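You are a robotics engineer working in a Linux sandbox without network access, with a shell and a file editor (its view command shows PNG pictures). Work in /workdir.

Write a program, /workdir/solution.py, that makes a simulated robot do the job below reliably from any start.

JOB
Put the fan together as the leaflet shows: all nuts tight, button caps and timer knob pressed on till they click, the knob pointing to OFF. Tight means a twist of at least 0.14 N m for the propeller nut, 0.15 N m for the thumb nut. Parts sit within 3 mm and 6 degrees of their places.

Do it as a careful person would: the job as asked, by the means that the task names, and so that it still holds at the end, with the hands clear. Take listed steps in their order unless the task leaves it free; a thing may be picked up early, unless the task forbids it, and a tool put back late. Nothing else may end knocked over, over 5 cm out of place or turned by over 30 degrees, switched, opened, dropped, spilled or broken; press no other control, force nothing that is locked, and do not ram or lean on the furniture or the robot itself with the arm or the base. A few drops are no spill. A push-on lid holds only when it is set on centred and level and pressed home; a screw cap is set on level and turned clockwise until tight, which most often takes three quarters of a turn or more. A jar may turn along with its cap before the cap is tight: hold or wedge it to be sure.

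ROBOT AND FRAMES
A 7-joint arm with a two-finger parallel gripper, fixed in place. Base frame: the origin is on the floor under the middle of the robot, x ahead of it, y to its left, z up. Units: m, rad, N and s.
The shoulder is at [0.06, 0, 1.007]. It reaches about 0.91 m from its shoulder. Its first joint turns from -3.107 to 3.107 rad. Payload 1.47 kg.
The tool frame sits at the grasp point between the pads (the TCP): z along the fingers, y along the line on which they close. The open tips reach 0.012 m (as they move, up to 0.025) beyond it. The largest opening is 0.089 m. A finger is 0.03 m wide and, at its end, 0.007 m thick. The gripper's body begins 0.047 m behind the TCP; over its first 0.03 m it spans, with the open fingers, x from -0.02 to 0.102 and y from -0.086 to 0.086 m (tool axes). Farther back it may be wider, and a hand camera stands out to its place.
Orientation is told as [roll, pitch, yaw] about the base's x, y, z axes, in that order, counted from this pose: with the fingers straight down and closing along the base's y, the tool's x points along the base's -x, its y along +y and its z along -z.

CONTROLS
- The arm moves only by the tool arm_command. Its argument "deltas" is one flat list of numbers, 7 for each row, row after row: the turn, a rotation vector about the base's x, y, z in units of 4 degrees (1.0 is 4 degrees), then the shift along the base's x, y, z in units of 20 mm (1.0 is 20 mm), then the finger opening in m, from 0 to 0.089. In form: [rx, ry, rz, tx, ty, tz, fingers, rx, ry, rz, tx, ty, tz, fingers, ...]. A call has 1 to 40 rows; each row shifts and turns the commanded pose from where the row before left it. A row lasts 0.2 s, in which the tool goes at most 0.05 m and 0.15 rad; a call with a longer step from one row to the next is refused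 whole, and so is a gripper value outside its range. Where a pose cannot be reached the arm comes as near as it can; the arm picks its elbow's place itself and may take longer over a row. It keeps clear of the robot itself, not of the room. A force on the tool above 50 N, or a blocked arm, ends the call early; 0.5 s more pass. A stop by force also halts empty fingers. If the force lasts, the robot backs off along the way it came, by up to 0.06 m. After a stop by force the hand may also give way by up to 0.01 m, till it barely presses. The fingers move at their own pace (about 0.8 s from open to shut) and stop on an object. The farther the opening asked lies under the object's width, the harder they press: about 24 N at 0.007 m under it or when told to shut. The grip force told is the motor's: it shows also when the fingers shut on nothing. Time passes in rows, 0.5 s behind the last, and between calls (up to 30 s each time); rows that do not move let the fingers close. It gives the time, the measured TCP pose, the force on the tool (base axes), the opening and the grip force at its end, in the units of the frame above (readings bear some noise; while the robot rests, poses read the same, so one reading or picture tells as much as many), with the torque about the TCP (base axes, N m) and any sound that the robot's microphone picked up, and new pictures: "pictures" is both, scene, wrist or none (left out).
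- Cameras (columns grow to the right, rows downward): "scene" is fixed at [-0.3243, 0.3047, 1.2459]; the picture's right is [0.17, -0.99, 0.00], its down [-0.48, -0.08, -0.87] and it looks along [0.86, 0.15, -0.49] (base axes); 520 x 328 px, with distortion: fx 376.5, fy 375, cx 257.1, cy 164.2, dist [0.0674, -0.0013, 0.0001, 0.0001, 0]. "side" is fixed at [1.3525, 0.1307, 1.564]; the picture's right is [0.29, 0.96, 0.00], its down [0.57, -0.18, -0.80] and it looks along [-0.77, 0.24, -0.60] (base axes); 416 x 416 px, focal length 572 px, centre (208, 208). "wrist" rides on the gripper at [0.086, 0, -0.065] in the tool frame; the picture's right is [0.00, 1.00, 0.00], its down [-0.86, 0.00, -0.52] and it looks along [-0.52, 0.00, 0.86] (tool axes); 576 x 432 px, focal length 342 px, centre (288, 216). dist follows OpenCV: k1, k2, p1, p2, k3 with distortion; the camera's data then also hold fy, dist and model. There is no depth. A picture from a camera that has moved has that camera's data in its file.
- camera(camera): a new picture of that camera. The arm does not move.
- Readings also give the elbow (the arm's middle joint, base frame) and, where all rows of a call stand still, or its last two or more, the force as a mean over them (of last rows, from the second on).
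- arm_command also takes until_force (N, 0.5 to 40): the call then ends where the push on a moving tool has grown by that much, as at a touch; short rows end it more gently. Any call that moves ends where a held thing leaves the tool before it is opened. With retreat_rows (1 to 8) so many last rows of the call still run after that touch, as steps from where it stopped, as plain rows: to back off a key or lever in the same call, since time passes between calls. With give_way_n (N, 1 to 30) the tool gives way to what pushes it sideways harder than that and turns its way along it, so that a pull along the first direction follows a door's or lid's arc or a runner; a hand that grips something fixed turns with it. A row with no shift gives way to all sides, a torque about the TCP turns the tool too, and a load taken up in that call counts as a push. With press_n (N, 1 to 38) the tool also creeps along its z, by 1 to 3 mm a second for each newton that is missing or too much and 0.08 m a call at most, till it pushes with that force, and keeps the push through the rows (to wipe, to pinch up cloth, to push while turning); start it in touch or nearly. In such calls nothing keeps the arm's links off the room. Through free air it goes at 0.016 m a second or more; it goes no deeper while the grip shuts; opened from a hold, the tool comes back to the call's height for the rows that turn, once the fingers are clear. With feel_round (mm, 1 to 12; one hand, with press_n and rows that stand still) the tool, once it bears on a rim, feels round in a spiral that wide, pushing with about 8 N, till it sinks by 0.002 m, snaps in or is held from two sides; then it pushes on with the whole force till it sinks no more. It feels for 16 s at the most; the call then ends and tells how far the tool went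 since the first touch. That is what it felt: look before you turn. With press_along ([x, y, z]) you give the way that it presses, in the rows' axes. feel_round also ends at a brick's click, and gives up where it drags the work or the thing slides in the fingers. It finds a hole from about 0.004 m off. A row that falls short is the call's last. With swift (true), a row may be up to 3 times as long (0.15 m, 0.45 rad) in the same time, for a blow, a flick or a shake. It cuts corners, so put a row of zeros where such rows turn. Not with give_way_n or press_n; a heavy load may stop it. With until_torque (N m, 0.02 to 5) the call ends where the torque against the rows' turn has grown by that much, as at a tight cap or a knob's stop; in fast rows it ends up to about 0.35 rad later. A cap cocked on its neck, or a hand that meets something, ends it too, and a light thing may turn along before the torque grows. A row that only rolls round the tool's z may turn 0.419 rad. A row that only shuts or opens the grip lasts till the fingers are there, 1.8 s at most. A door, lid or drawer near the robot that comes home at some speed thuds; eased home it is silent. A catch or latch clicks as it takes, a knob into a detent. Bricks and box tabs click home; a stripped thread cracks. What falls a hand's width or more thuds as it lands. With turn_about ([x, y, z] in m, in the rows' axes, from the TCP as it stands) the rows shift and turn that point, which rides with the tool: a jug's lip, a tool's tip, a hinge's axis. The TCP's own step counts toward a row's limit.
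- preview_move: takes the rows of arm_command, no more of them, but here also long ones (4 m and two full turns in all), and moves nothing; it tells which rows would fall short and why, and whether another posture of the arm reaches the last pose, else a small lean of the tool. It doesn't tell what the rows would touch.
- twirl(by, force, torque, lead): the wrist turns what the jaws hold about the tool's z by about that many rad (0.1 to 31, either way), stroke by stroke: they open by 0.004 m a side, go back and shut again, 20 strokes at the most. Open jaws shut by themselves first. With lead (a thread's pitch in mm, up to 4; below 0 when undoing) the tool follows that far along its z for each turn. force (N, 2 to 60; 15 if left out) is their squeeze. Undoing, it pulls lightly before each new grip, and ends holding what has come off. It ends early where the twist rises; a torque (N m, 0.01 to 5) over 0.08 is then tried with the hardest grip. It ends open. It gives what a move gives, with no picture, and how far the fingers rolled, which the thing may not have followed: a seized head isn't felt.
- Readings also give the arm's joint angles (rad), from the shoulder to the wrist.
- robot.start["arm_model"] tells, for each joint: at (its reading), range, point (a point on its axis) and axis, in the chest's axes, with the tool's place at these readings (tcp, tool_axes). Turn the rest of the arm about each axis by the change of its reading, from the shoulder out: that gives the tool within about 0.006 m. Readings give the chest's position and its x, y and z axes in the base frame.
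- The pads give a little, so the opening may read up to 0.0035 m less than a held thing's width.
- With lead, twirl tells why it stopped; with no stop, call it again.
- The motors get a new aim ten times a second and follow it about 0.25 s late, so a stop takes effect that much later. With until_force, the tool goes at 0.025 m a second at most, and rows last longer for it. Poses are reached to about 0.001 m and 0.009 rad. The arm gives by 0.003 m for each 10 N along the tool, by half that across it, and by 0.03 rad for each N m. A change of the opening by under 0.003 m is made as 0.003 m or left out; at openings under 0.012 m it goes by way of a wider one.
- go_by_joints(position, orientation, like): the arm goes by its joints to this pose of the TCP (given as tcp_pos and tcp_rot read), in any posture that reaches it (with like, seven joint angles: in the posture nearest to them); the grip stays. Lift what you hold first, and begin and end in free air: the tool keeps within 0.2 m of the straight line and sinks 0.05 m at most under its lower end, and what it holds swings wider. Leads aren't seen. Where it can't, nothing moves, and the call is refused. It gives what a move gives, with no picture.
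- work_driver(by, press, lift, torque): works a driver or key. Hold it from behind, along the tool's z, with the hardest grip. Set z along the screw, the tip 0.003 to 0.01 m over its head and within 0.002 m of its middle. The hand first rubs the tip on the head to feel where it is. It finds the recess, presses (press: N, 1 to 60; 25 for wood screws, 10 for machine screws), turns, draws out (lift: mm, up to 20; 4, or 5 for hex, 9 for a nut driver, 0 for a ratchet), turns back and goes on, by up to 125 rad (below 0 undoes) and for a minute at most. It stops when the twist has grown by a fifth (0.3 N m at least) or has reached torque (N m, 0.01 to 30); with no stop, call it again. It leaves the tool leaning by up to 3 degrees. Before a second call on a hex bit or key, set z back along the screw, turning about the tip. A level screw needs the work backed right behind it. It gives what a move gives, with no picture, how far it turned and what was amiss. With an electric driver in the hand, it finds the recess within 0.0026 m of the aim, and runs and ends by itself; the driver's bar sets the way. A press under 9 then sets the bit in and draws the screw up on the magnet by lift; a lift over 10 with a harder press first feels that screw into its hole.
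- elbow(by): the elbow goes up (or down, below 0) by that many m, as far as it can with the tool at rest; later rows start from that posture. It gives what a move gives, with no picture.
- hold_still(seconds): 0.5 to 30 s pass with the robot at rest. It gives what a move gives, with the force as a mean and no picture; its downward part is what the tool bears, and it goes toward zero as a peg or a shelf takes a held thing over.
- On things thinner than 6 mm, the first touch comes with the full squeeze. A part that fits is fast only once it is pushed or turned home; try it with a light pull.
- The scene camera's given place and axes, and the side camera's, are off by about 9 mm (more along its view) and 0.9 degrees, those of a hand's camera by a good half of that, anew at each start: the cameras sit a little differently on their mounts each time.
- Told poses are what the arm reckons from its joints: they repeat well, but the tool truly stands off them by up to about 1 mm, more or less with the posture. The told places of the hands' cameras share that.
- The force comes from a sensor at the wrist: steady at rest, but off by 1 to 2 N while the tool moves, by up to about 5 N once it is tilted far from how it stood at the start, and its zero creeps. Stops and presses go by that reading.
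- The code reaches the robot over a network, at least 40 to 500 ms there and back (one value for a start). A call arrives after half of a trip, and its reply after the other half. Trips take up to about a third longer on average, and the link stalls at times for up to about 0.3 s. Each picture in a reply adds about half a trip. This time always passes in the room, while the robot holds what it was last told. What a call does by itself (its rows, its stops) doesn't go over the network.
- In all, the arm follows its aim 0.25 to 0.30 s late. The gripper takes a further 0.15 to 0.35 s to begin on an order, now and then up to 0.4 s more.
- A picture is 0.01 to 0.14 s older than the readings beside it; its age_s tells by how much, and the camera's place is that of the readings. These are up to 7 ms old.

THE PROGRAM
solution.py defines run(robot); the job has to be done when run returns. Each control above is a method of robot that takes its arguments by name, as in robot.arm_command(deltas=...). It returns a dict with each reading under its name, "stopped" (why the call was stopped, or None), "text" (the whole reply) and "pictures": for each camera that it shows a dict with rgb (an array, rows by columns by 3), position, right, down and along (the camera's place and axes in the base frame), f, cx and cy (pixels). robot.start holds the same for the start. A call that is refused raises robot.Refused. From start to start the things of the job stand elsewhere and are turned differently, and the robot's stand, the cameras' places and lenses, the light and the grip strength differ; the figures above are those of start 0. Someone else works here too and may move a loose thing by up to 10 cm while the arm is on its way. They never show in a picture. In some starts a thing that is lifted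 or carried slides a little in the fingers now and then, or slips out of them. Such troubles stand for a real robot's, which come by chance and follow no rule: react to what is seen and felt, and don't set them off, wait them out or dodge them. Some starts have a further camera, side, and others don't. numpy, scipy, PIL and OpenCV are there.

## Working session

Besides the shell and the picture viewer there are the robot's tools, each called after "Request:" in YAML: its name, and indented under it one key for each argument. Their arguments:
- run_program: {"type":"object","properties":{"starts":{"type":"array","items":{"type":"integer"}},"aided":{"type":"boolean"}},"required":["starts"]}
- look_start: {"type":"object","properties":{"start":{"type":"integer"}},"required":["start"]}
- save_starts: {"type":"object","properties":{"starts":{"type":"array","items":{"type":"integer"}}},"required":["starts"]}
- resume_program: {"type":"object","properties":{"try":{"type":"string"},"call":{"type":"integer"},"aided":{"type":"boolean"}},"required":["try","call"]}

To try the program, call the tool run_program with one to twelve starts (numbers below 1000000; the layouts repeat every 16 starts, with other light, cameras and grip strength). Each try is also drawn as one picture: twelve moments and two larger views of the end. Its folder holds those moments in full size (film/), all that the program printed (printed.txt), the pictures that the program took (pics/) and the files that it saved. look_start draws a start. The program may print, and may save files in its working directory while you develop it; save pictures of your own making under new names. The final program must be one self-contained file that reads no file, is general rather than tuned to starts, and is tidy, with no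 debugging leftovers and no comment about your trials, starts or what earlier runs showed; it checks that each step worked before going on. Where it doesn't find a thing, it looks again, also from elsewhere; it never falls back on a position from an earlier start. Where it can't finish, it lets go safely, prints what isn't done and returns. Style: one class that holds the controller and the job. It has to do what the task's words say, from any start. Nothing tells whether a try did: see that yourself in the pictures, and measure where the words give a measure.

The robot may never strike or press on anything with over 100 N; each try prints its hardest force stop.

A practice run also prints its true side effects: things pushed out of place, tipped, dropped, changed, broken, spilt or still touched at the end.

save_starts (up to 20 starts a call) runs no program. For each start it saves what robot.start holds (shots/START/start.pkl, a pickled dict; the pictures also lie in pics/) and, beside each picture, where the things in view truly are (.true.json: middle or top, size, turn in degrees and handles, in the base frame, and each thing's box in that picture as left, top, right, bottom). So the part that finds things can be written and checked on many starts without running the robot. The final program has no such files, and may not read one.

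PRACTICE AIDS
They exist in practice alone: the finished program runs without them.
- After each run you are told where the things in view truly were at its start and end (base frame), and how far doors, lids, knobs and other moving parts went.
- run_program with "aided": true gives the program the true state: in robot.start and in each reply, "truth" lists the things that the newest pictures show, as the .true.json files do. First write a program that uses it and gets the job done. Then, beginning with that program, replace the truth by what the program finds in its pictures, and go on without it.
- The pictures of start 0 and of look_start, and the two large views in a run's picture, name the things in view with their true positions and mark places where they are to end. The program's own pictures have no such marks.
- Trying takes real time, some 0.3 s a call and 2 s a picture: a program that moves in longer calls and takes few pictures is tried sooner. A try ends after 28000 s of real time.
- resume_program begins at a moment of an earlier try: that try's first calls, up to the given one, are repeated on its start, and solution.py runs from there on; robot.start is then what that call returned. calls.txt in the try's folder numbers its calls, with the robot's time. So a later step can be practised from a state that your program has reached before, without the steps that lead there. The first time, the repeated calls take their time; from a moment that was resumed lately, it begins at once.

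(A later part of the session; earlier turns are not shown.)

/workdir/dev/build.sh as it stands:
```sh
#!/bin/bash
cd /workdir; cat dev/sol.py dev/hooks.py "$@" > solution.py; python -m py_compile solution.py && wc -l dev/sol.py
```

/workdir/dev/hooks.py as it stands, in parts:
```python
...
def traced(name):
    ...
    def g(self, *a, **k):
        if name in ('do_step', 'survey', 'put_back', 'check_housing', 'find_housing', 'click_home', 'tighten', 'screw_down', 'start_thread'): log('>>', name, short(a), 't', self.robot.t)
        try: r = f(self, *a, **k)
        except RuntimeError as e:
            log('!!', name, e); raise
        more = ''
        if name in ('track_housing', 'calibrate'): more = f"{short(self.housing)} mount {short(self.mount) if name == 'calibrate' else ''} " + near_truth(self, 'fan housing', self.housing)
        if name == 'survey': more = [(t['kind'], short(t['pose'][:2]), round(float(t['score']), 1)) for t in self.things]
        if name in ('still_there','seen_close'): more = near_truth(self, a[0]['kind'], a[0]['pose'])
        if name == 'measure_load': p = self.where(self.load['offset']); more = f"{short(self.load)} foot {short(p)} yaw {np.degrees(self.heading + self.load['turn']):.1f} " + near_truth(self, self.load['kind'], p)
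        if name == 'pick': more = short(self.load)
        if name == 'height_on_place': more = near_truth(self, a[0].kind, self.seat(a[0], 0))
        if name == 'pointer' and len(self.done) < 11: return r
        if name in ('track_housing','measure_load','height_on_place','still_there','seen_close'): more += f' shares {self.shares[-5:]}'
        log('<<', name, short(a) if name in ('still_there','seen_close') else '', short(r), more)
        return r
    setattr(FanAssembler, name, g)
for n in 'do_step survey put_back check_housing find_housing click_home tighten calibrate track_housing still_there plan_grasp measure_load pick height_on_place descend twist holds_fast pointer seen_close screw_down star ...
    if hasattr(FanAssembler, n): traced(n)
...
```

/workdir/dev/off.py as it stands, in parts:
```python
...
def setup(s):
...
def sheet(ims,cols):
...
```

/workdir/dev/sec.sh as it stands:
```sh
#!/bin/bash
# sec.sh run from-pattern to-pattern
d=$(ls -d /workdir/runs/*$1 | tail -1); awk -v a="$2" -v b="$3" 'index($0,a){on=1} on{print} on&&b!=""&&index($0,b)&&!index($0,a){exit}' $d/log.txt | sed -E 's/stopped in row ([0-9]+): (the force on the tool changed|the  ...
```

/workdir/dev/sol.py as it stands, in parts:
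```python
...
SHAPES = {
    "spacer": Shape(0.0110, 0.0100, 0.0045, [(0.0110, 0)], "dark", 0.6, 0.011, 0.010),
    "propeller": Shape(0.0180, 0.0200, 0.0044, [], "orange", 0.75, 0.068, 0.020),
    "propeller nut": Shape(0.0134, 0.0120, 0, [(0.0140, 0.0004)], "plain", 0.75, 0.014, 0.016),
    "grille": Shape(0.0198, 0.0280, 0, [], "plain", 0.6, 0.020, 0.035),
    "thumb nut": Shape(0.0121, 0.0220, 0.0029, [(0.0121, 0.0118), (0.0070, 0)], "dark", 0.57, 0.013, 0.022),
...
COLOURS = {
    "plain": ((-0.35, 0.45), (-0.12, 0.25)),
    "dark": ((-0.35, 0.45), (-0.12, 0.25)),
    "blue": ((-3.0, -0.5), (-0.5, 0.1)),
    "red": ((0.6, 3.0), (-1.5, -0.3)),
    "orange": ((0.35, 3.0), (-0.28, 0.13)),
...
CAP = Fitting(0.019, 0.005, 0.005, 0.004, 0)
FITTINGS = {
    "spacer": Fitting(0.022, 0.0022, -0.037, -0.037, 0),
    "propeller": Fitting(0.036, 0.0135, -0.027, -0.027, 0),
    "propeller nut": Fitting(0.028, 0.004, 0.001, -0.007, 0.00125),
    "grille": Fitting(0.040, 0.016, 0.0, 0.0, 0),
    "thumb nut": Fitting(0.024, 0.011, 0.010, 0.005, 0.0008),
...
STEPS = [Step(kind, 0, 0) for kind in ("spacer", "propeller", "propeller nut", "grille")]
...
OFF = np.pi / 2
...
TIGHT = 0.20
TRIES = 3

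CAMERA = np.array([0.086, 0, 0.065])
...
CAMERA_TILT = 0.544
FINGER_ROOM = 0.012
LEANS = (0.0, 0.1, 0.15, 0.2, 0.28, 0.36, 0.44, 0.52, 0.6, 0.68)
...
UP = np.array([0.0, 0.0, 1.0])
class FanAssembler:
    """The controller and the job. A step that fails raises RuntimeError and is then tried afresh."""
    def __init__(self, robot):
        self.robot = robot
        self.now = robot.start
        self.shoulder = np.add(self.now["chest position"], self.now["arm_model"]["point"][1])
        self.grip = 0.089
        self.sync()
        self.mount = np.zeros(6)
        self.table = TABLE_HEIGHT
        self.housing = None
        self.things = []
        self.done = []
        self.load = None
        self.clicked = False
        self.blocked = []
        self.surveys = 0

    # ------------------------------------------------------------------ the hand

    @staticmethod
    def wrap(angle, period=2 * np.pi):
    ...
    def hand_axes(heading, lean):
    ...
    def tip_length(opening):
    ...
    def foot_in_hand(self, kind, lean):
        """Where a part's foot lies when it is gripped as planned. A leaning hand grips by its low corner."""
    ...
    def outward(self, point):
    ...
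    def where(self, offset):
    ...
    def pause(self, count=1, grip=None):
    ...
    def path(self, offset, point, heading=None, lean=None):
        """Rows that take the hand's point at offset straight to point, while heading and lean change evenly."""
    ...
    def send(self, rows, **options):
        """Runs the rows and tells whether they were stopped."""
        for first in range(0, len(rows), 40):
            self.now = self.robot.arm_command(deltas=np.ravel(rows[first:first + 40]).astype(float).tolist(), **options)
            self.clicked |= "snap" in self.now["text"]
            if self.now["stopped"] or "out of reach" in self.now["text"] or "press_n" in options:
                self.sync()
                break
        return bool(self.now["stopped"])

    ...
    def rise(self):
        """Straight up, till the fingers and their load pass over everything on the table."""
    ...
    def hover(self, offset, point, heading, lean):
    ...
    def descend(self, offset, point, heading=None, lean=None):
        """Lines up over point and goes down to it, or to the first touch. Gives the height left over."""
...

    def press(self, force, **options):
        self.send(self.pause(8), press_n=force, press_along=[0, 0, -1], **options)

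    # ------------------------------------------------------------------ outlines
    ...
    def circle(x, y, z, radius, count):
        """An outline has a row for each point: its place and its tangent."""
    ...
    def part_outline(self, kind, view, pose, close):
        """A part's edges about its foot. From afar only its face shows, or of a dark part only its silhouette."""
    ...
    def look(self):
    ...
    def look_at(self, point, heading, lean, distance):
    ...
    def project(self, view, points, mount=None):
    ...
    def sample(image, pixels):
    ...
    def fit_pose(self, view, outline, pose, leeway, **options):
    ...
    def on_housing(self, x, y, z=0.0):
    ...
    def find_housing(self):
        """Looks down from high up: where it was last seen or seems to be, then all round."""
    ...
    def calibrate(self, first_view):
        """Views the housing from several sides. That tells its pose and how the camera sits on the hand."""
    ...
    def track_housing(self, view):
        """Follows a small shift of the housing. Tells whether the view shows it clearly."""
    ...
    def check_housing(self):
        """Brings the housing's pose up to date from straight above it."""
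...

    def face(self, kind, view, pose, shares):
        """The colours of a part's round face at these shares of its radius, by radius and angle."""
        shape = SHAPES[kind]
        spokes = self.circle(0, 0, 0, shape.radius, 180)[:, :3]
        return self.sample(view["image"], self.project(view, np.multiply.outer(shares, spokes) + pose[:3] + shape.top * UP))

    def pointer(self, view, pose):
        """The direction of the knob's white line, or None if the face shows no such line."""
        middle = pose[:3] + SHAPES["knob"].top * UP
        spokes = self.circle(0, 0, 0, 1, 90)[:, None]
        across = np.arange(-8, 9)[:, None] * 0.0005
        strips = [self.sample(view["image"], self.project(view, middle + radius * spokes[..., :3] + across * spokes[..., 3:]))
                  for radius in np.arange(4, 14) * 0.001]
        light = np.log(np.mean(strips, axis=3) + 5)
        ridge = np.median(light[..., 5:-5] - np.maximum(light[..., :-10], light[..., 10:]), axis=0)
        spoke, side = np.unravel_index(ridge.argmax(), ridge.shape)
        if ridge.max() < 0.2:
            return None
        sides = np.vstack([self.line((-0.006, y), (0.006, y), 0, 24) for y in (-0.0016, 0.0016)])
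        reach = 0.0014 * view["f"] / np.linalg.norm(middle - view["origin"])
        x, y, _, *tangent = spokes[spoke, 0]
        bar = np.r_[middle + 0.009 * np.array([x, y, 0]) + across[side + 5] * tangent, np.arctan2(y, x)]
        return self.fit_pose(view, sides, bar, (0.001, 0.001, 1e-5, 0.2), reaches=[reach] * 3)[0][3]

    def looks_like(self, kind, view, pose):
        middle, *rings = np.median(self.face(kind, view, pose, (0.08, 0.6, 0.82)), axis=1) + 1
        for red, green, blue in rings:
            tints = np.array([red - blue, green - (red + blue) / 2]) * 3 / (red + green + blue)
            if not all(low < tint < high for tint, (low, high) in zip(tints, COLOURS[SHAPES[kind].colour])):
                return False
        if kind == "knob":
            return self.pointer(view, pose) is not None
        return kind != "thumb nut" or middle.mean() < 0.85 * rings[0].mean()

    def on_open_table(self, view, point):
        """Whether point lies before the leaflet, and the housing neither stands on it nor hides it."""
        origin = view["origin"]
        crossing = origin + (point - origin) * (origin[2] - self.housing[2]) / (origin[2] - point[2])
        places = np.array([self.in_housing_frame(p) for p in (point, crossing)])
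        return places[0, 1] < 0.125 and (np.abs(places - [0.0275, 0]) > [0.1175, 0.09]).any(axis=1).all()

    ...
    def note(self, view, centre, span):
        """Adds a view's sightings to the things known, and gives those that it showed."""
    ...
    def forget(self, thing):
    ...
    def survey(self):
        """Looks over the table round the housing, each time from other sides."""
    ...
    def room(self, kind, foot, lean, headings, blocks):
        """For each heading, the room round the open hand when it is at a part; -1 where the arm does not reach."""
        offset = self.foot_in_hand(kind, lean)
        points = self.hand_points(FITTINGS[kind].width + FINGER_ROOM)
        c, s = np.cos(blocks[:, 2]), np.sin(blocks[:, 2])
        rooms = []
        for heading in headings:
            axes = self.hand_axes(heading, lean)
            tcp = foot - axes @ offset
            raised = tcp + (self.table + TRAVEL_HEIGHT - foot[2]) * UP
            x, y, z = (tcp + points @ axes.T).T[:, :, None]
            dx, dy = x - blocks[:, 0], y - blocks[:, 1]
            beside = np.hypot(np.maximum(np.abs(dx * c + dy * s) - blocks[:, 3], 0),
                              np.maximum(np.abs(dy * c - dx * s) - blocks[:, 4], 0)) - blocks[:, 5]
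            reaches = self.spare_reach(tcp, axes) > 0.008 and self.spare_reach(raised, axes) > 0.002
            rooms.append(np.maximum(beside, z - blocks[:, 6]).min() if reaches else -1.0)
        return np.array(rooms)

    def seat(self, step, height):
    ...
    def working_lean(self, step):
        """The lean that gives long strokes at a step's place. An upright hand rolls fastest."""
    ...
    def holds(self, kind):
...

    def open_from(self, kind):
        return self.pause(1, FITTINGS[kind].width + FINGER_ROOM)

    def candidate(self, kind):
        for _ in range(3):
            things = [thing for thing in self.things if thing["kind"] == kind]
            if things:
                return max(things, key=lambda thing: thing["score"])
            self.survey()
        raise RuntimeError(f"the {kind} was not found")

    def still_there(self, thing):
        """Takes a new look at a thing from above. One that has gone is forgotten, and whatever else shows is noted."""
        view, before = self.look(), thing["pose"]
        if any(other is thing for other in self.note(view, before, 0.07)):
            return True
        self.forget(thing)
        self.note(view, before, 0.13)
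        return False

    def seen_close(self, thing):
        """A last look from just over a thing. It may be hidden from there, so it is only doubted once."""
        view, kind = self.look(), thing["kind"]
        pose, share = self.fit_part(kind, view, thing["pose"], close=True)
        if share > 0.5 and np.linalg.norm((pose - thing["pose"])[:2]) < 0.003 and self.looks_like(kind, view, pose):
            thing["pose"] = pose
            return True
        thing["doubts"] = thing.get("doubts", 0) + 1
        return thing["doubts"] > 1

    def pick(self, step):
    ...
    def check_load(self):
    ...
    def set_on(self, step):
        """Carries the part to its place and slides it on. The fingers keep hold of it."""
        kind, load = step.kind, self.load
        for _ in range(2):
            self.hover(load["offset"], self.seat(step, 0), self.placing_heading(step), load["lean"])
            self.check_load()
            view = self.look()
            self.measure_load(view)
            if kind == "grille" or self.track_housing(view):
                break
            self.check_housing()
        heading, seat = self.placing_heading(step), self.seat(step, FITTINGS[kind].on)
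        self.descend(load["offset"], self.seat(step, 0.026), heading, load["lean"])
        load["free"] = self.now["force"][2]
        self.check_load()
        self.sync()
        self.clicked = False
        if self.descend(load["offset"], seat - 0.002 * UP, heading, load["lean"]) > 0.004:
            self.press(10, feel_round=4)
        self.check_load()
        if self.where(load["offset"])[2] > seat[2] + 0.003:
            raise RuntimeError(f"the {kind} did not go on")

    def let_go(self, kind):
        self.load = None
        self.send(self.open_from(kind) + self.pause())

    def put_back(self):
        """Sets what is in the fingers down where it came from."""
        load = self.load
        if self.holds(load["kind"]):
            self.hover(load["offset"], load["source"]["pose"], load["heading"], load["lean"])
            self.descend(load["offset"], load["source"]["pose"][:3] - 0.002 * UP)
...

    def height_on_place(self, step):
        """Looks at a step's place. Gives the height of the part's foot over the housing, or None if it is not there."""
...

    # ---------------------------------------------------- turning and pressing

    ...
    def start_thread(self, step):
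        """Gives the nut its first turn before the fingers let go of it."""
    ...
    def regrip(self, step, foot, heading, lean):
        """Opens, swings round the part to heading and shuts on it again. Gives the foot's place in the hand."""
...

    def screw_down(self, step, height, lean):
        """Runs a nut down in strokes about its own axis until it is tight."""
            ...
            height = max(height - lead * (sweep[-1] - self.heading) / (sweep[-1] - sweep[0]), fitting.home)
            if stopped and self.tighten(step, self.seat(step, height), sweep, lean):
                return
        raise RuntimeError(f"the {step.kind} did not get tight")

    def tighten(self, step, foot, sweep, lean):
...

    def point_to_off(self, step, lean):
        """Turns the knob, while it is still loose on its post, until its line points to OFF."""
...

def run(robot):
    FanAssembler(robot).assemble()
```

View /workdir/start0/pics/000_side.png

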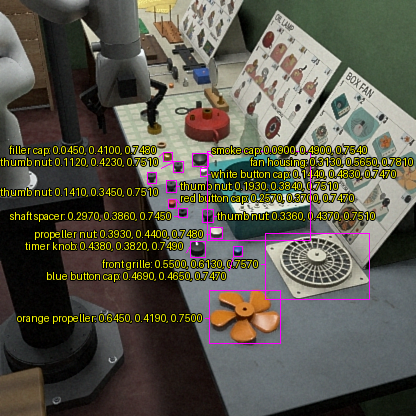

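```bash
cd /workdir; cp dev/sol.py tmp/sol_v029.py; python - <<'EOF'
s=open('dev/sol.py').read()
def rep(a,b):
    global s
    assert s.count(a)==1,(s.count(a),a); s=s.replace(a,b)
def between(a,b,new):
    global s
    i=s.index(a); j=s.index(b,i); s=s[:i]+new+s[j:]
rep("TRIES = 3\n","ROUNDS = 6\n")
rep("        self.clicked = False\n        self.blocked","        self.fast = False\n        self.blocked")
rep('self.clicked |= "snap"','self.fast |= "snap" in self.now["text"]#')
rep('# in self.now["text"]\n','\n')
rep('''    def press(self, force, **options):
        self.send(self.pause(8), press_n=force, press_along=[0, 0, -1], **options)
''','''    def press(self, force, slant=(0.0, 0.0), **options):
        self.send(self.pause(8), press_n=force, press_along=[*map(float, slant), -1.0], **options)
''')
between("    def looks_like(","    def on_open_table(",'''    def has_colour(self, kind, view, pose):
        for red, green, blue in self.face(kind, view, pose, (0.6, 0.82)):
            tints = np.array([red - blue, green - (red + blue) / 2]) * 3 / (red + green + blue)
            if not all(low < tint < high for tint, (low, high) in zip(tints, COLOURS[SHAPES[kind].colour])):
                return False
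        return True

    def looks_like(self, kind, view, pose):
        """Whether a loose part has its colour, the knob its line and a thumb nut its dark bore."""
        if not self.has_colour(kind, view, pose):
            return False
        if kind == "thumb nut":
            bore, head = self.face(kind, view, pose, (0.08, 0.6)).mean(axis=1)
            return bore < 0.85 * head
        return kind != "knob" or self.pointer(view, pose) is not None

''')
between("    def face(","    def pointer(",'''    def face(self, kind, view, pose, shares):
        """The colour of a part's round face at each of these shares of its radius."""
        shape = SHAPES[kind]
        rings = np.multiply.outer(shares, self.circle(0, 0, 0, shape.radius, 180)[:, :3]) + pose[:3] + shape.top * UP
        return np.median(self.sample(view["image"], self.project(view, rings)), axis=1) + 1

''')
rep('''        self.forget(thing)
        self.note(view, before, 0.13)
        return False
''','''        self.forget(thing)
        for other in self.note(view, before, 0.13):
            if other["kind"] == thing["kind"]:
                other["score"] += thing["score"]
        return False
''')
rep('''        self.clicked = False
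        if self.descend(load["offset"], seat - 0.002 * UP, heading, load["lean"]) > 0.004:
            self.press(10, feel_round=4)
        self.check_load()
        if self.where(load["offset"])[2] > seat[2] + 0.003:
            raise RuntimeError(f"the {kind} did not go on")
''','''        self.descend(load["offset"], seat - 0.002 * UP, heading, load["lean"])
        for force, options in ((8, {}), (10, {"feel_round": 4})):
            if self.where(load["offset"])[2] > seat[2] + 0.002:
                self.press(force, **options)
                self.check_load()
        if self.where(load["offset"])[2] > seat[2] + 0.003:
            raise RuntimeError(f"the {kind} did not go on")
''')
between("    def height_on_place(","    # ---------------------------------------------------- turning",'''    def height_on_place(self, step, view):
        """The height of the part's foot over the housing, or None if the view does not show it at its place."""
        fitting, fits = FITTINGS[step.kind], []
        for height in np.arange(fitting.home, fitting.on + 0.011, 0.003):
            pose = np.r_[self.seat(step, height), self.housing[3]]
            outline = self.part_outline(step.kind, view, pose, close=True)
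            pose, share = self.fit_pose(view, outline, pose, (3e-4, 3e-4, 0.003, 1e-3))
            centred = np.linalg.norm((pose[:3] - self.seat(step, 0))[:2]) < 0.003
            if share > 0.6 and centred and self.has_colour(step.kind, view, pose):
                fits.append((share, pose[2] - self.housing[2]))
        return max(fits)[1] if fits else None

    def inspect(self, step):
        """Looks aslant at a step's place, from several sides if in doubt. Gives the part's height there, if any,
        and whether the step is done."""
        fitting, found = FITTINGS[step.kind], None
        for swing in (0.0, 0.7, -0.7):
            top = self.seat(step, max(fitting.home + SHAPES[step.kind].top, 0))
            heading = self.outward(top) + swing
            side = self.hand_axes(heading, 0)[:, 1]
            side *= np.copysign(0.09, side @ (self.on_housing(0.03, 0) - top))
            view = self.look_at(top + side, heading, CAMERA_TILT, 0.19)
            if not self.track_housing(view):
                self.check_housing()
                continue
            height = self.height_on_place(step, view)
            if height is None:
                continue
            found = height
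            if not self.fast:
                break
            if abs(height - fitting.home) < 0.003 and (step.kind != "knob" or abs(self.off_error(step, view)) < 0.07):
                return height, True
        return found, False

''')
between("    def screw_down(","        lead =",'''    def come_down(self, step, height, heading, lean):
        """Brings the open fingers down round the part at its place."""
        offset, foot = self.foot_in_hand(step.kind, lean), self.seat(step, height)
        self.open_from(step.kind)
        self.hover(offset, foot, heading, lean)
        if self.descend(offset, foot, heading, lean) > 0.003:
            raise RuntimeError(f"the fingers do not get round the {step.kind}")

    def screw_down(self, step, height):
        """Runs a nut down in strokes about its own axis until it is tight."""
        fitting, lean = FITTINGS[step.kind], self.working_lean(step)
        sweep, height = self.sweep(step, lean), np.clip(height, fitting.home, fitting.on)
        self.come_down(step, height, sweep[-1], lean)
''')
rep('''self.seat(step, height), sweep, lean):
                return
''','''self.seat(step, height), sweep, lean):
                self.fast = True
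                return
''')
between("    def point_to_off(","def run(robot)",'''    def off_error(self, step, view):
        """The turn that takes the knob's line to OFF, or NaN if the line is not seen."""
        direction = self.pointer(view, self.seat(step, FITTINGS["knob"].on))
        return np.nan if direction is None else self.wrap(self.housing[3] + OFF - direction)

    def point_to_off(self, step):
        """Turns the knob on its post until its line points to OFF."""
        lean, height = self.working_lean(step), FITTINGS["knob"].on
        sweep, foot = self.sweep(step, lean), self.seat(step, height)
        offset = self.foot_in_hand("knob", lean)
        self.come_down(step, height, sweep.mean(), lean)
        for turn in range(12):
            error = self.off_error(step, self.look())
            if abs(error) < 0.03:
                return
            if np.isnan(error):
                self.send(self.path(offset, foot, sweep[[0, -1][turn % 2]], lean))
                continue
            half = np.clip(error, sweep[0] - sweep[-1], sweep[-1] - sweep[0]) / 2
            self.regrip(step, foot, sweep.mean() - half, lean)
            self.send(self.path(offset, foot, sweep.mean() + half, lean))
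            self.let_go("knob")
        raise RuntimeError("the knob does not point to OFF")

    def click_home(self, step):
        """Presses on the part's top with the shut finger tips until it clicks. The arm gives sideways as it
        presses, so each push is slanted against the side force of the one before."""
        lean = next((lean for lean in LEANS if len(self.sweep(step, lean)) > 4), LEANS[-1])
        top = self.seat(step, FITTINGS[step.kind].on + SHAPES[step.kind].height)
        offset, heading = np.array([-0.014 if lean else 0, 0, -self.tip_length(0)]), self.outward(top)
        self.hover(offset, top, heading, lean)
        self.send(self.pause(2, 0.0))
        free, slant = np.array(self.now["force"]), np.zeros(2)
        self.descend(offset, top - 0.003 * UP, heading, lean)
        for force in (16, 26, 30, 36):
            self.press(force, slant)
            if self.fast:
                return
            slant += 0.5 * (self.now["force"] - free)[:2] / force
        raise RuntimeError(f"the {step.kind} did not click")

    # ------------------------------------------------------------------- the job

    def bring(self, step):
        """Fetches a part and sets it on. A nut gets its first turn and a cap a press while the fingers hold it."""
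        fitting = FITTINGS[step.kind]
        self.fast = fitting.on == fitting.home
        self.pick(step)
        self.set_on(step)
        if fitting.pitch:
            self.start_thread(step)
        elif fitting is CAP:
            self.press(16)
        self.let_go(step.kind)

    def fasten(self, step, height):
        if step.kind == "knob":
            self.point_to_off(step)
        if FITTINGS[step.kind].pitch:
            self.screw_down(step, height)
        elif not self.fast:
            self.click_home(step)

    def do_step(self, step):
        """Acts and looks in turns. What the look at the place shows decides what is done next."""
        height = None
        for _ in range(ROUNDS):
            try:
                if height is None:
                    self.bring(step)
                else:
                    self.fasten(step, height)
            except RuntimeError as trouble:
                print(trouble)
            self.release(step)
            height, done = self.inspect(step)
            if done:
                return
        raise RuntimeError(f"the {step.kind} is not home")

    def assemble(self):
        try:
            self.calibrate(self.find_housing())
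            self.survey()
            for step in STEPS:
                self.do_step(step)
                self.done.append(step)
        except RuntimeError as trouble:
            print("Not done:", ", ".join(step.kind for step in STEPS if step not in self.done), "-", trouble)
        self.rise()


''')
between("    def put_back(","    def height_on_place(",'''    def release(self, step):
        """Empties the fingers. A part that is still being carried is set down where it came from."""
        load = self.load
        if load and self.holds(step.kind):
            self.hover(load["offset"], load["source"]["pose"], load["heading"], load["lean"])
            self.descend(load["offset"], load["source"]["pose"][:3] - 0.002 * UP)
            self.things.append(load["source"])
        if 0 < self.grip < FITTINGS[step.kind].width:
            self.let_go(step.kind)

''')
open('dev/sol.py','w').write(s)
h=open('dev/hooks.py').read()
h=h.replace("'put_back', 'check_housing'","'check_housing', 'point_to_off', 'inspect'").replace("do_step survey put_back","do_step survey inspect point_to_off off_error").replace(" pointer seen_close"," seen_close")
open('dev/hooks.py','w').write(h)
EOF
grep -n "self.fast\|clicked" dev/sol.py
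```

```text
94:        self.fast = False
182:            self.fast |= "snap" in self.now["text"]
857:            if not self.fast:
919:                self.fast = True
970:            if self.fast:
980:        self.fast = fitting.on == fitting.home
994:        elif not self.fast:
1005:                    self.fasten(step, height)
```

```bash
cd /workdir; python - <<'EOF'
s=open('dev/sol.py').read()
def rep(a,b):
    global s
    assert s.count(a)==1,(s.count(a),a); s=s.replace(a,b)
rep('''        """Looks aslant at a step's place, from several sides if in doubt. Gives the part's height there, if any,
        and whether the step is done."""''','''        """Looks aslant at a step's place, from several sides if in doubt. Gives the part's height there, if any,
        and whether the step is done: the part was felt or heard to go home, and is not seen to sit wrong."""''')
rep("        return found, False\n","        return found, self.fast and found is None\n")
rep('''        self.fast = fitting.on == fitting.home
        self.pick(step)''','''        self.pick(step)''')
rep('''            self.press(16)
        self.let_go(step.kind)
''','''            self.press(16)
        self.fast |= fitting.on == fitting.home
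        self.let_go(step.kind)
''')
rep('''        height = None
        for _ in range(ROUNDS):''','''        height, self.fast = None, False
        for _ in range(ROUNDS):''')
rep('''    def open_from(self, kind):
        return self.pause(1, FITTINGS[kind].width + FINGER_ROOM)
''','''    def open_from(self, kind):
        return self.pause(1, FITTINGS[kind].width + FINGER_ROOM)

    def hover_open(self, kind, foot, heading, lean):
        """Goes over a part with the fingers open for it. Gives the place in the hand that its foot is to have."""
        offset = self.foot_in_hand(kind, lean)
        self.rise()
        self.grip = FITTINGS[kind].width + FINGER_ROOM
        self.hover(offset, foot, heading, lean)
        return offset
''')
rep('''            offset = self.foot_in_hand(kind, lean)
            self.rise()
            self.open_from(kind)
            self.hover(offset, thing["pose"], heading, lean)
            if not self.still_there(thing):
''','''            self.hover_open(kind, thing["pose"], heading, lean)
            if not self.still_there(thing):
''')
rep('''        offset, foot = self.foot_in_hand(step.kind, lean), self.seat(step, height)
        self.open_from(step.kind)
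        self.hover(offset, foot, heading, lean)
''','''        foot = self.seat(step, height)
        offset = self.hover_open(step.kind, foot, heading, lean)
''')
open('dev/sol.py','w').write(s)
EOF
cat > tmp/only.py <<'EOF'
def _only(self):
    try:
        self.calibrate(self.find_housing()); self.survey()
        for step in [STEPS[-1]]:
            self.do_step(step); self.done.append(step)
    except RuntimeError as e: print('Not done', e)
    self.rise()
FanAssembler.assemble = _only
EOF
dev/build.sh tmp/only.py
```

```text
1031 dev/sol.py
```

Request:
run_program:
  starts: [36,40,47,33,37,44]
  aided: true

```text
start 36: the program ran to its end; ended at 121 s after 66 calls; force stops 0; side effects: none; picture: runs/030_start36/film.png
truly, at the start (base frame, m): shaft spacer middle [0.275, 0.415, 0.745], turned -131.0 degrees; orange propeller middle [0.573, 0.472, 0.75], turned 93.0 degrees; front grille middle [0.5, 0.663, 0.757], turned 0.0 degrees; propeller nut middle [0.353, 0.472, 0.748], turned 16.0 degrees; thumb nut middle [0.103, 0.602, 0.751], turned -130.0 degrees; thumb nut middle [0.048, 0.431, 0.751], turned -150.0 degrees; thumb nut middle [0.264, 0.47, 0.751], turned -19.0 degrees; thumb nut middle [0.123, 0.417, 0.751], turned 62.0 degrees; red button cap middle [0.2, 0.421, 0.747], turned 169.0 degrees; white button cap middle [0.406, 0.391, 0.747], turned -161.0 degrees; blue button cap middle [0.158, 0.475, 0.747], turned 10.0 degrees; timer knob middle [0.448, 0.465, 0.749], turned 139.0 degrees; lamp tank middle [-0.106, 0.61, 0.773], turned 0.0 degrees; filler cap middle [-0.005, 0.46, 0.748], turned 0.0 degrees; cork seal middle [-0.075, 0.46, 0.744], turned 0.0 degrees; glass chimney middle [0.045, 0.68, 0.802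], turned 0.0 degrees
truly, at the end (base frame, m): shaft spacer middle [0.275, 0.415, 0.745], turned -131.0 degrees; orange propeller middle [0.573, 0.472, 0.75], turned 93.0 degrees; front grille middle [0.5, 0.663, 0.757], turned 0.0 degrees; propeller nut middle [0.353, 0.472, 0.748], turned 16.0 degrees; thumb nut middle [0.103, 0.602, 0.751], turned -130.0 degrees; thumb nut middle [0.048, 0.431, 0.751], turned -150.0 degrees; thumb nut middle [0.264, 0.47, 0.751], turned -19.0 degrees; thumb nut middle [0.123, 0.417, 0.751], turned 62.0 degrees; red button cap middle [0.2, 0.421, 0.747], turned 169.0 degrees; white button cap middle [0.406, 0.391, 0.747], turned -161.0 degrees; blue button cap middle [0.158, 0.475, 0.747], turned 10.0 degrees; timer knob middle [0.351, 0.667, 0.818], turned 1.0 degrees; fan housing middle [0.263, 0.615, 0.781], turned 0.0 degrees; leaflet middle [0.335, 0.844, 0.873], turned 0.0 degrees; glass chimney middle [0.045, 0.68, 0.802], turned 0.0 degrees; smoke cap middle [0.04, 0.54, 0.754], turned 0.0 degrees
done 1 sim 120.4 real 146

start 40: the program ran to its end; ended at 125 s after 61 calls; force stops 0; side effects: none; picture: runs/030_start40/film.png
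truly, at the start (base frame, m): shaft spacer middle [0.429, 0.429, 0.745], turned -5.0 degrees; orange propeller middle [0.65, 0.478, 0.75], turned -74.0 degrees; front grille middle [0.6, 0.663, 0.757], turned 0.0 degrees; propeller nut middle [0.525, 0.457, 0.748], turned -4.0 degrees; thumb nut middle [0.314, 0.409, 0.751], turned -10.0 degrees; thumb nut middle [0.198, 0.561, 0.751], turned 35.0 degrees; thumb nut middle [0.357, 0.436, 0.751], turned 178.0 degrees; thumb nut middle [0.286, 0.458, 0.751], turned -85.0 degrees; red button cap middle [0.235, 0.453, 0.747], turned 84.0 degrees; white button cap middle [0.48, 0.468, 0.747], turned -71.0 degrees; blue button cap middle [0.354, 0.486, 0.747], turned 35.0 degrees; timer knob middle [0.408, 0.485, 0.749], turned 84.0 degrees; filler cap middle [0.095, 0.46, 0.748], turned 0.0 degrees; smoke cap middle [0.14, 0.54, 0.754], turned 0.0 degrees; cork seal middle [0.025, 0.46, 0.744], turned 0.0 degrees
truly, at the end (base frame, m): shaft spacer middle [0.429, 0.429, 0.745], turned -5.0 degrees; orange propeller middle [0.65, 0.478, 0.75], turned -74.0 degrees; front grille middle [0.6, 0.663, 0.757], turned 0.0 degrees; propeller nut middle [0.525, 0.457, 0.748], turned -4.0 degrees; thumb nut middle [0.314, 0.409, 0.751], turned -10.0 degrees; thumb nut middle [0.198, 0.561, 0.751], turned 35.0 degrees; thumb nut middle [0.357, 0.436, 0.751], turned 178.0 degrees; thumb nut middle [0.286, 0.458, 0.751], turned -85.0 degrees; red button cap middle [0.235, 0.453, 0.747], turned 84.0 degrees; white button cap middle [0.48, 0.468, 0.747], turned -71.0 degrees; blue button cap middle [0.354, 0.486, 0.747], turned 35.0 degrees; timer knob middle [0.451, 0.667, 0.818], turned 1.0 degrees; fan housing middle [0.363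, 0.615, 0.781], turned 0.0 degrees; leaflet middle [0.435, 0.844, 0.873], turned 0.0 degrees; glass chimney middle [0.145, 0.68, 0.802], turned 0.0 degrees; smoke cap middle [0.14, 0.54, 0.754], turned 0.0 degrees
done 1 sim 124.4 real 152

start 47: the program ran to its end; ended at 101 s after 59 calls; force stops 0; side effects: none; picture: runs/030_start47/film.png
truly, at the start (base frame, m): shaft spacer middle [0.295, 0.426, 0.745], turned 27.0 degrees; orange propeller middle [0.628, 0.462, 0.75], turned -10.0 degrees; front grille middle [0.6, 0.663, 0.757], turned 0.0 degrees; propeller nut middle [0.345, 0.433, 0.748], turned 136.0 degrees; thumb nut middle [0.136, 0.41, 0.751], turned 161.0 degrees; thumb nut middle [0.439, 0.484, 0.751], turned 98.0 degrees; thumb nut middle [0.153, 0.462, 0.751], turned -155.0 degrees; thumb nut middle [0.291, 0.484, 0.751], turned 23.0 degrees; red button cap middle [0.207, 0.438, 0.747], turned 96.0 degrees; white button cap middle [0.246, 0.437, 0.747], turned -113.0 degrees; blue button cap middle [0.377, 0.483, 0.747], turned 97.0 degrees; timer knob middle [0.5, 0.431, 0.749], turned 32.0 degrees
truly, at the end (base frame, m): shaft spacer middle [0.295, 0.426, 0.745], turned 27.0 degrees; orange propeller middle [0.628, 0.462, 0.75], turned -10.0 degrees; front grille middle [0.6, 0.663, 0.757], turned 0.0 degrees; propeller nut middle [0.345, 0.433, 0.748], turned 136.0 degrees; thumb nut middle [0.136, 0.41, 0.751], turned 161.0 degrees; thumb nut middle [0.439, 0.484, 0.751], turned 98.0 degrees; thumb nut middle [0.153, 0.462, 0.751], turned -155.0 degrees; thumb nut middle [0.291, 0.484, 0.751], turned 23.0 degrees; red button cap middle [0.207, 0.438, 0.747], turned 96.0 degrees; white button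 cap middle [0.246, 0.437, 0.747], turned -113.0 degrees; blue button cap middle [0.377, 0.483, 0.747], turned 97.0 degrees; timer knob middle [0.451, 0.667, 0.818], turned 1.0 degrees; fan housing middle [0.363, 0.615, 0.781], turned 0.0 degrees; leaflet middle [0.449, 0.849, 0.873], turned 1.0 degrees; glass chimney middle [0.145, 0.68, 0.802], turned 0.0 degrees; smoke cap middle [0.14, 0.54, 0.754], turned 0.0 degrees
done 1 sim 101.4 real 122

start 33: the program ran to its end; ended at 121 s after 71 calls; force stops 0; side effects: none; picture: runs/030_start33/film.png
truly, at the start (base frame, m): shaft spacer middle [0.262, 0.456, 0.745], turned -172.0 degrees; orange propeller middle [0.638, 0.484, 0.75], turned -105.0 degrees; front grille middle [0.554, 0.686, 0.757], turned 2.0 degrees; propeller nut middle [0.093, 0.481, 0.748], turned -150.0 degrees; thumb nut middle [0.509, 0.468, 0.751], turned -148.0 degrees; thumb nut middle [0.139, 0.65, 0.751], turned 141.0 degrees; thumb nut middle [0.354, 0.439, 0.751], turned 80.0 degrees; thumb nut middle [0.169, 0.508, 0.751], turned -109.0 degrees; red button cap middle [0.283, 0.537, 0.747], turned 9.0 degrees; white button cap middle [0.468, 0.556, 0.747], turned 17.0 degrees; blue button cap middle [0.15, 0.583, 0.747], turned 166.0 degrees; timer knob middle [0.396, 0.514, 0.749], turned -111.0 degrees; filler cap middle [0.045, 0.51, 0.748], turned 0.0 degrees; smoke cap middle [0.09, 0.59, 0.754], turned 0.0 degrees; cork seal middle [-0.025, 0.51, 0.744], turned 0.0 degrees; glass chimney middle [0.095, 0.73, 0.802], turned 0.0 degrees
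truly, at the end (base frame, m): shaft spacer middle [0.262, 0.456, 0.745], turned -172.0 degrees; orange propeller middle [0.638, 0.484, 0.75], turned -105.0 degrees; front grille middle [0.554, 0.686, 0.757], turned 2.0 degrees; propeller nut middle [0.093, 0.481, 0.748], turned -150.0 degrees; thumb nut middle [0.509, 0.468, 0.751], turned -148.0 degrees; thumb nut middle [0.139, 0.65, 0.751], turned 141.0 degrees; thumb nut middle [0.354, 0.439, 0.751], turned 80.0 degrees; thumb nut middle [0.169, 0.508, 0.751], turned -109.0 degrees; red button cap middle [0.283, 0.537, 0.747], turned 9.0 degrees; white button cap middle [0.468, 0.556, 0.747], turned 17.0 degrees; blue button cap middle [0.15, 0.583, 0.747], turned 166.0 degrees; timer knob middle [0.401, 0.718, 0.818], turned -1.0 degrees; fan housing middle [0.313, 0.666, 0.781], turned 0.0 degrees; leaflet middle [0.385, 0.894, 0.873], turned 0.0 degrees; glass chimney middle [0.095, 0.73, 0.802], turned 0.0 degrees; smoke cap middle [0.09, 0.59, 0.754], turned 0.0 degrees
done 1 sim 121.3 real 134

start 37: the program ran to its end; ended at 107 s after 60 calls; force stops 0; side effects: none; picture: runs/030_start37/film.png
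truly, at the start (base frame, m): shaft spacer middle [0.456, 0.408, 0.745], turned -2.0 degrees; orange propeller middle [0.66, 0.403, 0.75], turned -80.0 degrees; front grille middle [0.615, 0.591, 0.757], turned 3.0 degrees; propeller nut middle [0.259, 0.371, 0.748], turned 14.0 degrees; thumb nut middle [0.151, 0.436, 0.751], turned 107.0 degrees; thumb nut middle [0.32, 0.36, 0.751], turned -86.0 degrees; thumb nut middle [0.52, 0.367, 0.751], turned -50.0 degrees; thumb nut middle [0.213, 0.372, 0.751], turned 172.0 degrees; red button cap middle [0.537, 0.423, 0.747], turned 114.0 degrees; white button cap middle [0.207, 0.51, 0.747], turned 84.0 degrees; blue button cap middle [0.279, 0.422, 0.747], turned 118.0 degrees; timer knob middle [0.363, 0.426, 0.749], turned 52.0 degrees; filler cap middle [0.095, 0.41, 0.748], turned 0.0 degrees; smoke cap middle [0.14, 0.49, 0.754], turned 0.0 degrees; cork seal middle [0.025, 0.41, 0.744], turned 0.0 degrees; glass chimney middle [0.145, 0.63, 0.802], turned 0.0 degrees
truly, at the end (base frame, m): shaft spacer middle [0.456, 0.408, 0.745], turned -2.0 degrees; orange propeller middle [0.66, 0.403, 0.75], turned -80.0 degrees; front grille middle [0.615, 0.591, 0.757], turned 3.0 degrees; propeller nut middle [0.259, 0.371, 0.748], turned 14.0 degrees; thumb nut middle [0.151, 0.436, 0.751], turned 107.0 degrees; thumb nut middle [0.32, 0.36, 0.751], turned -86.0 degrees; thumb nut middle [0.52, 0.367, 0.751], turned -50.0 degrees; thumb nut middle [0.213, 0.372, 0.751], turned 172.0 degrees; red button cap middle [0.537, 0.423, 0.747], turned 114.0 degrees; white button cap middle [0.207, 0.51, 0.747], turned 84.0 degrees; blue button cap middle [0.279, 0.422, 0.747], turned 118.0 degrees; timer knob middle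 [0.451, 0.617, 0.818], turned 2.0 degrees; fan housing middle [0.363, 0.565, 0.781], turned 0.0 degrees; leaflet middle [0.435, 0.794, 0.873], turned 0.0 degrees; glass chimney middle [0.145, 0.63, 0.802], turned 0.0 degrees; smoke cap middle [0.14, 0.49, 0.754], turned 0.0 degrees
done 1 sim 107.0 real 132

start 44: the program ran to its end; ended at 121 s after 60 calls; force stops 0; side effects: none; picture: runs/030_start44/film.png
truly, at the start (base frame, m): shaft spacer middle [0.106, 0.475, 0.745], turned 165.0 degrees; orange propeller middle [0.57, 0.441, 0.75], turned -88.0 degrees; front grille middle [0.57, 0.619, 0.757], turned -1.0 degrees; propeller nut middle [0.415, 0.47, 0.748], turned -157.0 degrees; thumb nut middle [0.275, 0.427, 0.751], turned 163.0 degrees; thumb nut middle [0.179, 0.469, 0.751], turned 22.0 degrees; thumb nut middle [0.158, 0.39, 0.751], turned -96.0 degrees; thumb nut middle [0.232, 0.477, 0.751], turned 121.0 degrees; red button cap middle [0.292, 0.488, 0.747], turned -107.0 degrees; white button cap middle [0.2, 0.427, 0.747], turned 179.0 degrees; blue button cap middle [0.082, 0.591, 0.747], turned -59.0 degrees; timer knob middle [0.384, 0.418, 0.749], turned 95.0 degrees; burner collar middle [-0.115, 0.46, 0.753], turned 0.0 degrees; lamp tank middle [-0.056, 0.61, 0.773], turned 0.0 degrees; cork seal middle [-0.025, 0.46, 0.744], turned 0.0 degrees; filler cap middle [0.045, 0.46, 0.748], turned 0.0 degrees
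truly, at the end (base frame, m): shaft spacer middle [0.106, 0.475, 0.745], turned 165.0 degrees; orange propeller middle [0.57, 0.441, 0.75], turned -88.0 degrees; front grille middle [0.57, 0.619, 0.757], turned -1.0 degrees; propeller nut middle [0.415, 0.47, 0.748], turned -157.0 degrees; thumb nut middle [0.275, 0.427, 0.751], turned 163.0 degrees; thumb nut middle [0.179, 0.469, 0.751], turned 22.0 degrees; thumb nut middle [0.158, 0.39, 0.751], turned -96.0 degrees; thumb nut middle [0.232, 0.477, 0.751], turned 121.0 degrees; red button cap middle [0.292, 0.488, 0.747], turned -107.0 degrees; white button cap middle [0.2, 0.427, 0.747], turned 179.0 degrees; blue button cap middle [0.082, 0.591, 0.747], turned -59.0 degrees; timer knob middle [0.401, 0.667, 0.818], turned 1.0 degrees; fan housing middle [0.313, 0.615, 0.781], turned 0.0 degrees; leaflet middle [0.385, 0.844, 0.873], turned 0.0 degrees; glass chimney middle [0.095, 0.68, 0.802], turned 0.0 degrees; smoke cap middle [0.09, 0.54, 0.754], turned 0.0 degrees
done 1 sim 120.6 real 138
```

```bash
cd /workdir; for s in 33 36 37 40 44 47; do echo == $s; grep -h "press_n\|height_on_place\|off_error\|click_home\|<< inspect" runs/030_start$s/log.txt | sed -E 's/ p \[[-0-9., ]+\]//; s/ TRUTH.*z/ z/; s/STOP stopped in row//' | cut -c1-170; done
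```

```text
== 33
  #42 72.2 8 {'press_n': 8} r [-0.001, 0.447, -2.011] F [-0.2, -3.7, 7.7] T -0.01 op 0.0323 24.7  
<< height_on_place  0.0042 z 0.81 yaw -104.0 tilt 0 shares [0.91, 0.88, 0.88, 0.88, 0.19]
<< inspect  [0.0042, False] 
<< off_error  1.8091 
<< off_error  0.1809 
<< off_error  0.0124 
>> click_home ['knob(0.116,0.052)'] t 101.0
  #64 112.0 8 {'press_n': 16} r [0.0, 0.37, -2.009] F [-2.4, -5.0, 14.9] T 0.0 op 0.0 22.0  
  #65 114.3 8 {'press_n': 26} r [0.0, 0.382, -2.009] F [-4.4, -9.2, 28.1] T 0.01 op 0.0 22.2  heard: snap
<< click_home  None 
<< height_on_place  0.0034 z 0.809 yaw -1.0 tilt 0 shares [0.91, 0.85, 0.85, 0.22, 0.09]
<< off_error  0.0154 
<< inspect  [0.0034, True] 
== 36
<< height_on_place  0.0049 z 0.81 yaw 156.0 tilt 0 shares [0.9, 0.88, 0.89, 0.88, 0.25]
<< inspect  [0.0049, False] 
<< off_error  -2.724 
<< off_error  -0.3174 
<< off_error  0.0309 
<< off_error  -0.0082 
>> click_home ['knob(0.116,0.052)'] t 104.6
  #61 115.2 8 {'press_n': 16} r [0.002, 0.122, -1.983] F [-1.7, -7.2, 16.2] T -0.01 op 0.0 21.8  heard: snap
<< click_home  None 
<< height_on_place  0.0037 z 0.809 yaw 1.0 tilt 0 shares [0.91, 0.88, 0.88, 0.26, 0.19]
<< off_error  -0.0231 
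<< inspect  [0.0037, True] 
== 37
<< height_on_place  0.0058 z 0.81 yaw 50.0 tilt 0 shares [0.83, 0.89, 0.89, 0.89, 0.89]
<< inspect  [0.0058, False] 
<< off_error  -0.8126 
<< off_error  -0.0128 
>> click_home ['knob(0.116,0.052)'] t 88.4
  #53 96.7 8 {'press_n': 16} r [0.0, 0.117, -2.182] F [-0.2, 0.1, -0.2] T 0.0 op 0.0 22.0  
  #54 99.0 8 {'press_n': 26} r [0.002, 0.126, -2.178] F [-4.0, -8.5, 25.7] T 0.02 op 0.0 21.6  heard: snap
<< click_home  None 
<< height_on_place  0.0036 z 0.809 yaw 2.0 tilt 0 shares [0.88, 0.79, 0.79, 0.8, 0.15]
<< off_error  -0.0229 
<< inspect  [0.0036, True] 
== 40
<< height_on_place  0.0049 z 0.81 yaw 67.0 tilt 0 shares [0.88, 0.85, 0.85, 0.85, 0.22]
<< inspect  [0.0049, False] 
<< off_error  -1.1543 
<< off_error  -0.0161 
>> click_home ['knob(0.116,0.052)'] t 99.1
  #54 112.4 8 {'press_n': 16} r [0.001, 0.29, -2.103] F [-1.5, -4.3, 15.4] T 0.03 op 0.0 22.4  
  #55 114.8 8 {'press_n': 26} r [0.002, 0.297, -2.103] F [-5.3, -9.4, 27.7] T 0.03 op 0.0 21.5  heard: snap
<< click_home  None 
<< height_on_place  0.0035 z 0.809 yaw 1.0 tilt 0 shares [0.89, 0.81, 0.8, 0.24, 0.2]
<< off_error  -0.0184 
<< inspect  [0.0035, True] 
== 44
<< height_on_place  0.0053 z 0.81 yaw 106.0 tilt 0 shares [0.89, 0.9, 0.89, 0.92, 0.89]
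<< inspect  [0.0053, False] 
<< off_error  -1.8598 
<< off_error  -0.0201 
>> click_home ['knob(0.116,0.052)'] t 97.5
  #53 109.5 8 {'press_n': 16} r [0.0, 0.204, -2.044] F [-1.1, -4.2, 15.7] T 0.02 op 0.0 22.4  
  #54 111.9 8 {'press_n': 26} r [0.002, 0.208, -2.042] F [-4.4, -9.0, 27.9] T -0.02 op 0.0 21.9  heard: snap
<< click_home  None 
<< height_on_place  0.0038 z 0.809 yaw 1.0 tilt 0 shares [0.89, 0.89, 0.89, 0.27, 0.19]
<< off_error  -0.0239 
<< inspect  [0.0038, True] 
== 47
<< height_on_place  0.0046 z 0.81 yaw 47.0 tilt 0 shares [0.81, 0.83, 0.83, 0.83, 0.18]
<< inspect  [0.0046, False] 
<< off_error  -0.8041 
<< off_error  -0.0168 
>> click_home ['knob(0.116,0.052)'] t 83.8
  #53 94.8 8 {'press_n': 16} r [0.0, 0.29, -2.094] F [-3.2, -8.1, 16.2] T 0.02 op 0.0 17.2  heard: snap
<< click_home  None 
<< height_on_place  0.0032 z 0.809 yaw 1.0 tilt 0 shares [0.76, 0.84, 0.84, 0.23, 0.23]
<< off_error  0.0058 
<< inspect  [0.0032, True] 
```

```bash
cd /workdir; dev/sec.sh 030_start37 ">> click_home" "<< click_home" 220; dev/sec.sh 030_start36 ">> click_home" "<< click_home" 220;  dev/sec.sh 030_start44 ">> click_home" "<< click_home" 220
```

```text
>> click_home [knob(0.116,0.052)] t 88.4
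  #49 89.8 2  p [0.4511, 0.6163, 0.9102] r [0.0, 0.199, -2.545] F [0.2, 0.1, -0.1] T 0.01 op 0.0452 0.0  
  #50 91.4 5  p [0.457, 0.6234, 0.9079] r [0.0, 0.12, -2.22] F [-0.2, 0.3, -0.7] T 0.0 op 0.0452 0.1  out of reach, approached as far as the arm can: row 4 (row 4: the arm is stretched; short by 0.004 m and 0.087 rad)
  #51 93.3 2  p [0.4568, 0.6234, 0.9085] r [0.0, 0.12, -2.22] F [-0.1, -0.1, 0.0] T 0.01 op 0.0 22.2  
  #52 94.4 3 {until_force: 4} p [0.4568, 0.6221, 0.9078] r [0.0, 0.117, -2.182] F [0.3, 0.2, -0.2] T 0.0 op 0.0 22.2  out of reach, approached as far as the arm can: row 1 (row 1: the arm is stretched; short by 0.004 m a
<< descend  0.0587 
  #53 96.7 8 {press_n: 16} p [0.4566, 0.622, 0.8599] r [0.0, 0.117, -2.182] F [-0.2, 0.1, -0.2] T 0.0 op 0.0 22.0  
  #54 99.0 8 {press_n: 26} p [0.456, 0.6226, 0.852] r [0.002, 0.126, -2.178] F [-4.0, -8.5, 25.7] T 0.02 op 0.0 21.6  heard: snap
<< click_home  None 
>> click_home [knob(0.116,0.052)] t 104.6
  #57 106.1 2  p [0.3506, 0.6661, 0.9129] r [0.002, 0.279, -1.962] F [0.1, 0.5, 0.0] T -0.02 op 0.0449 0.1  
  #58 107.7 3  p [0.3539, 0.6767, 0.9111] r [0.0, 0.12, -1.983] F [-0.2, 0.1, 0.3] T -0.01 op 0.0449 0.0  
  #59 109.4 2  p [0.3541, 0.6766, 0.9111] r [0.0, 0.119, -1.985] F [-0.1, 0.1, -0.2] T -0.01 op 0.0 21.2  
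  #60 113.0 3 {until_force: 4} p [0.3542, 0.6762, 0.8543] r [0.0, 0.119, -1.985] F [0.1, -0.3, 0.6] T -0.01 op 0.0 22.0 STOP r3 the force on the tool changed
<< descend  0.0029 
  #61 115.2 8 {press_n: 16} p [0.3544, 0.6766, 0.8529] r [0.002, 0.122, -1.983] F [-1.7, -7.2, 16.2] T -0.01 op 0.0 21.8  heard: snap
<< click_home  None 
>> click_home [knob(0.116,0.052)] t 97.5
  #49 99.2 2  p [0.3981, 0.666, 0.9113] r [0.002, 0.281, -2.939] F [0.2, 0.1, -0.9] T -0.01 op 0.0452 0.1  
  #50 101.6 8  p [0.4044, 0.6736, 0.9106] r [-0.003, 0.198, -2.045] F [0.5, 0.2, -0.2] T 0.01 op 0.0452 0.1  
  #51 103.4 2  p [0.4045, 0.6735, 0.9106] r [-0.002, 0.195, -2.045] F [0.3, 0.1, -0.1] T 0.01 op 0.0 22.9  
  #52 107.1 3 {until_force: 4} p [0.405, 0.6738, 0.8546] r [-0.003, 0.195, -2.045] F [0.3, 0.0, 0.4] T 0.01 op 0.0 22.4 STOP r3 the force on the tool changed
<< descend  0.0033 
  #53 109.5 8 {press_n: 16} p [0.4053, 0.6744, 0.8542] r [0.0, 0.204, -2.044] F [-1.1, -4.2, 15.7] T 0.02 op 0.0 22.4  
  #54 111.9 8 {press_n: 26} p [0.4049, 0.6736, 0.8532] r [0.002, 0.208, -2.042] F [-4.4, -9.0, 27.9] T -0.02 op 0.0 21.9  heard: snap
<< click_home  None 
```

```bash
cd /workdir; ls runs/029_start36; tail -25 runs/029_start36/log.txt | cut -c1-250; cat runs/029_start36/printed.txt
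```

```text
calls.txt
film
film.png
log.txt
pics
printed.txt
solution.py
<< pointer  None 
<< pointer  None 
<< pointer  None 
<< pointer  None 
<< pointer  None 
<< pointer  None 
<< pointer  None 
<< pointer  None 
<< pointer  None 
  #467 1164.4 5  p [0.0437, 0.5923, 0.9608] r [0.0, 0.548, -1.547] F [0.2, 0.7, -1.0] T 0.02 op 0.0884 0.0  
  #468 picture
<< pointer  None 
<< pointer  None 
<< pointer  None 
<< pointer  None 
<< pointer  None 
<< pointer  None 
<< pointer  None 
<< pointer  None 
<< pointer  None 
<< pointer  None 
<< survey  None [("lamp's smoke cap", [0.0398, 0.5409], 2.9), ("lamp's filler cap", [-0.0058, 0.4588], 2.5), ("lamp's filler cap", [-0.173, 0.4629], 0.7), ("lamp's filler cap", [-0.1649, 0.6372], 0.7), ("lamp's chimney", [0.0442, 0.6811], 0.9), ("lam
!! pick the knob was not found
!! do_step the knob was not found
  #469 1167.4 1  p [0.0436, 0.5919, 0.9607] r [0.0, 0.548, -1.547] F [0.3, 0.7, -0.8] T 0.03 op 0.0452 0.1  
the knob did not click
the knob was not found
the knob was not found
Not done: knob - the knob was not found
done 11 sim 1167.4 real 1644
```

```bash
cd /workdir; cat > tmp/v.py <<'EOF'
exec(open('dev/off.py').read())
S=load('029_start36'); ims=[]
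for n in (383,387,391):
    A,v=setup(S[n]); ims.append(cv2.resize(v['rgb'][...,::-1],None,fx=1,fy=1))
S=load('030_start36')
for n,s in S.items():
    if 'off_error' in s['next']: A,v=setup(s); ims.append(v['rgb'][...,::-1].copy())
sheet([(255*(i/255)**0.7).astype(np.uint8) for i in ims[:3]+ims[-3:]],3)
EOF
python tmp/v.py
```

```text
(no output)
```

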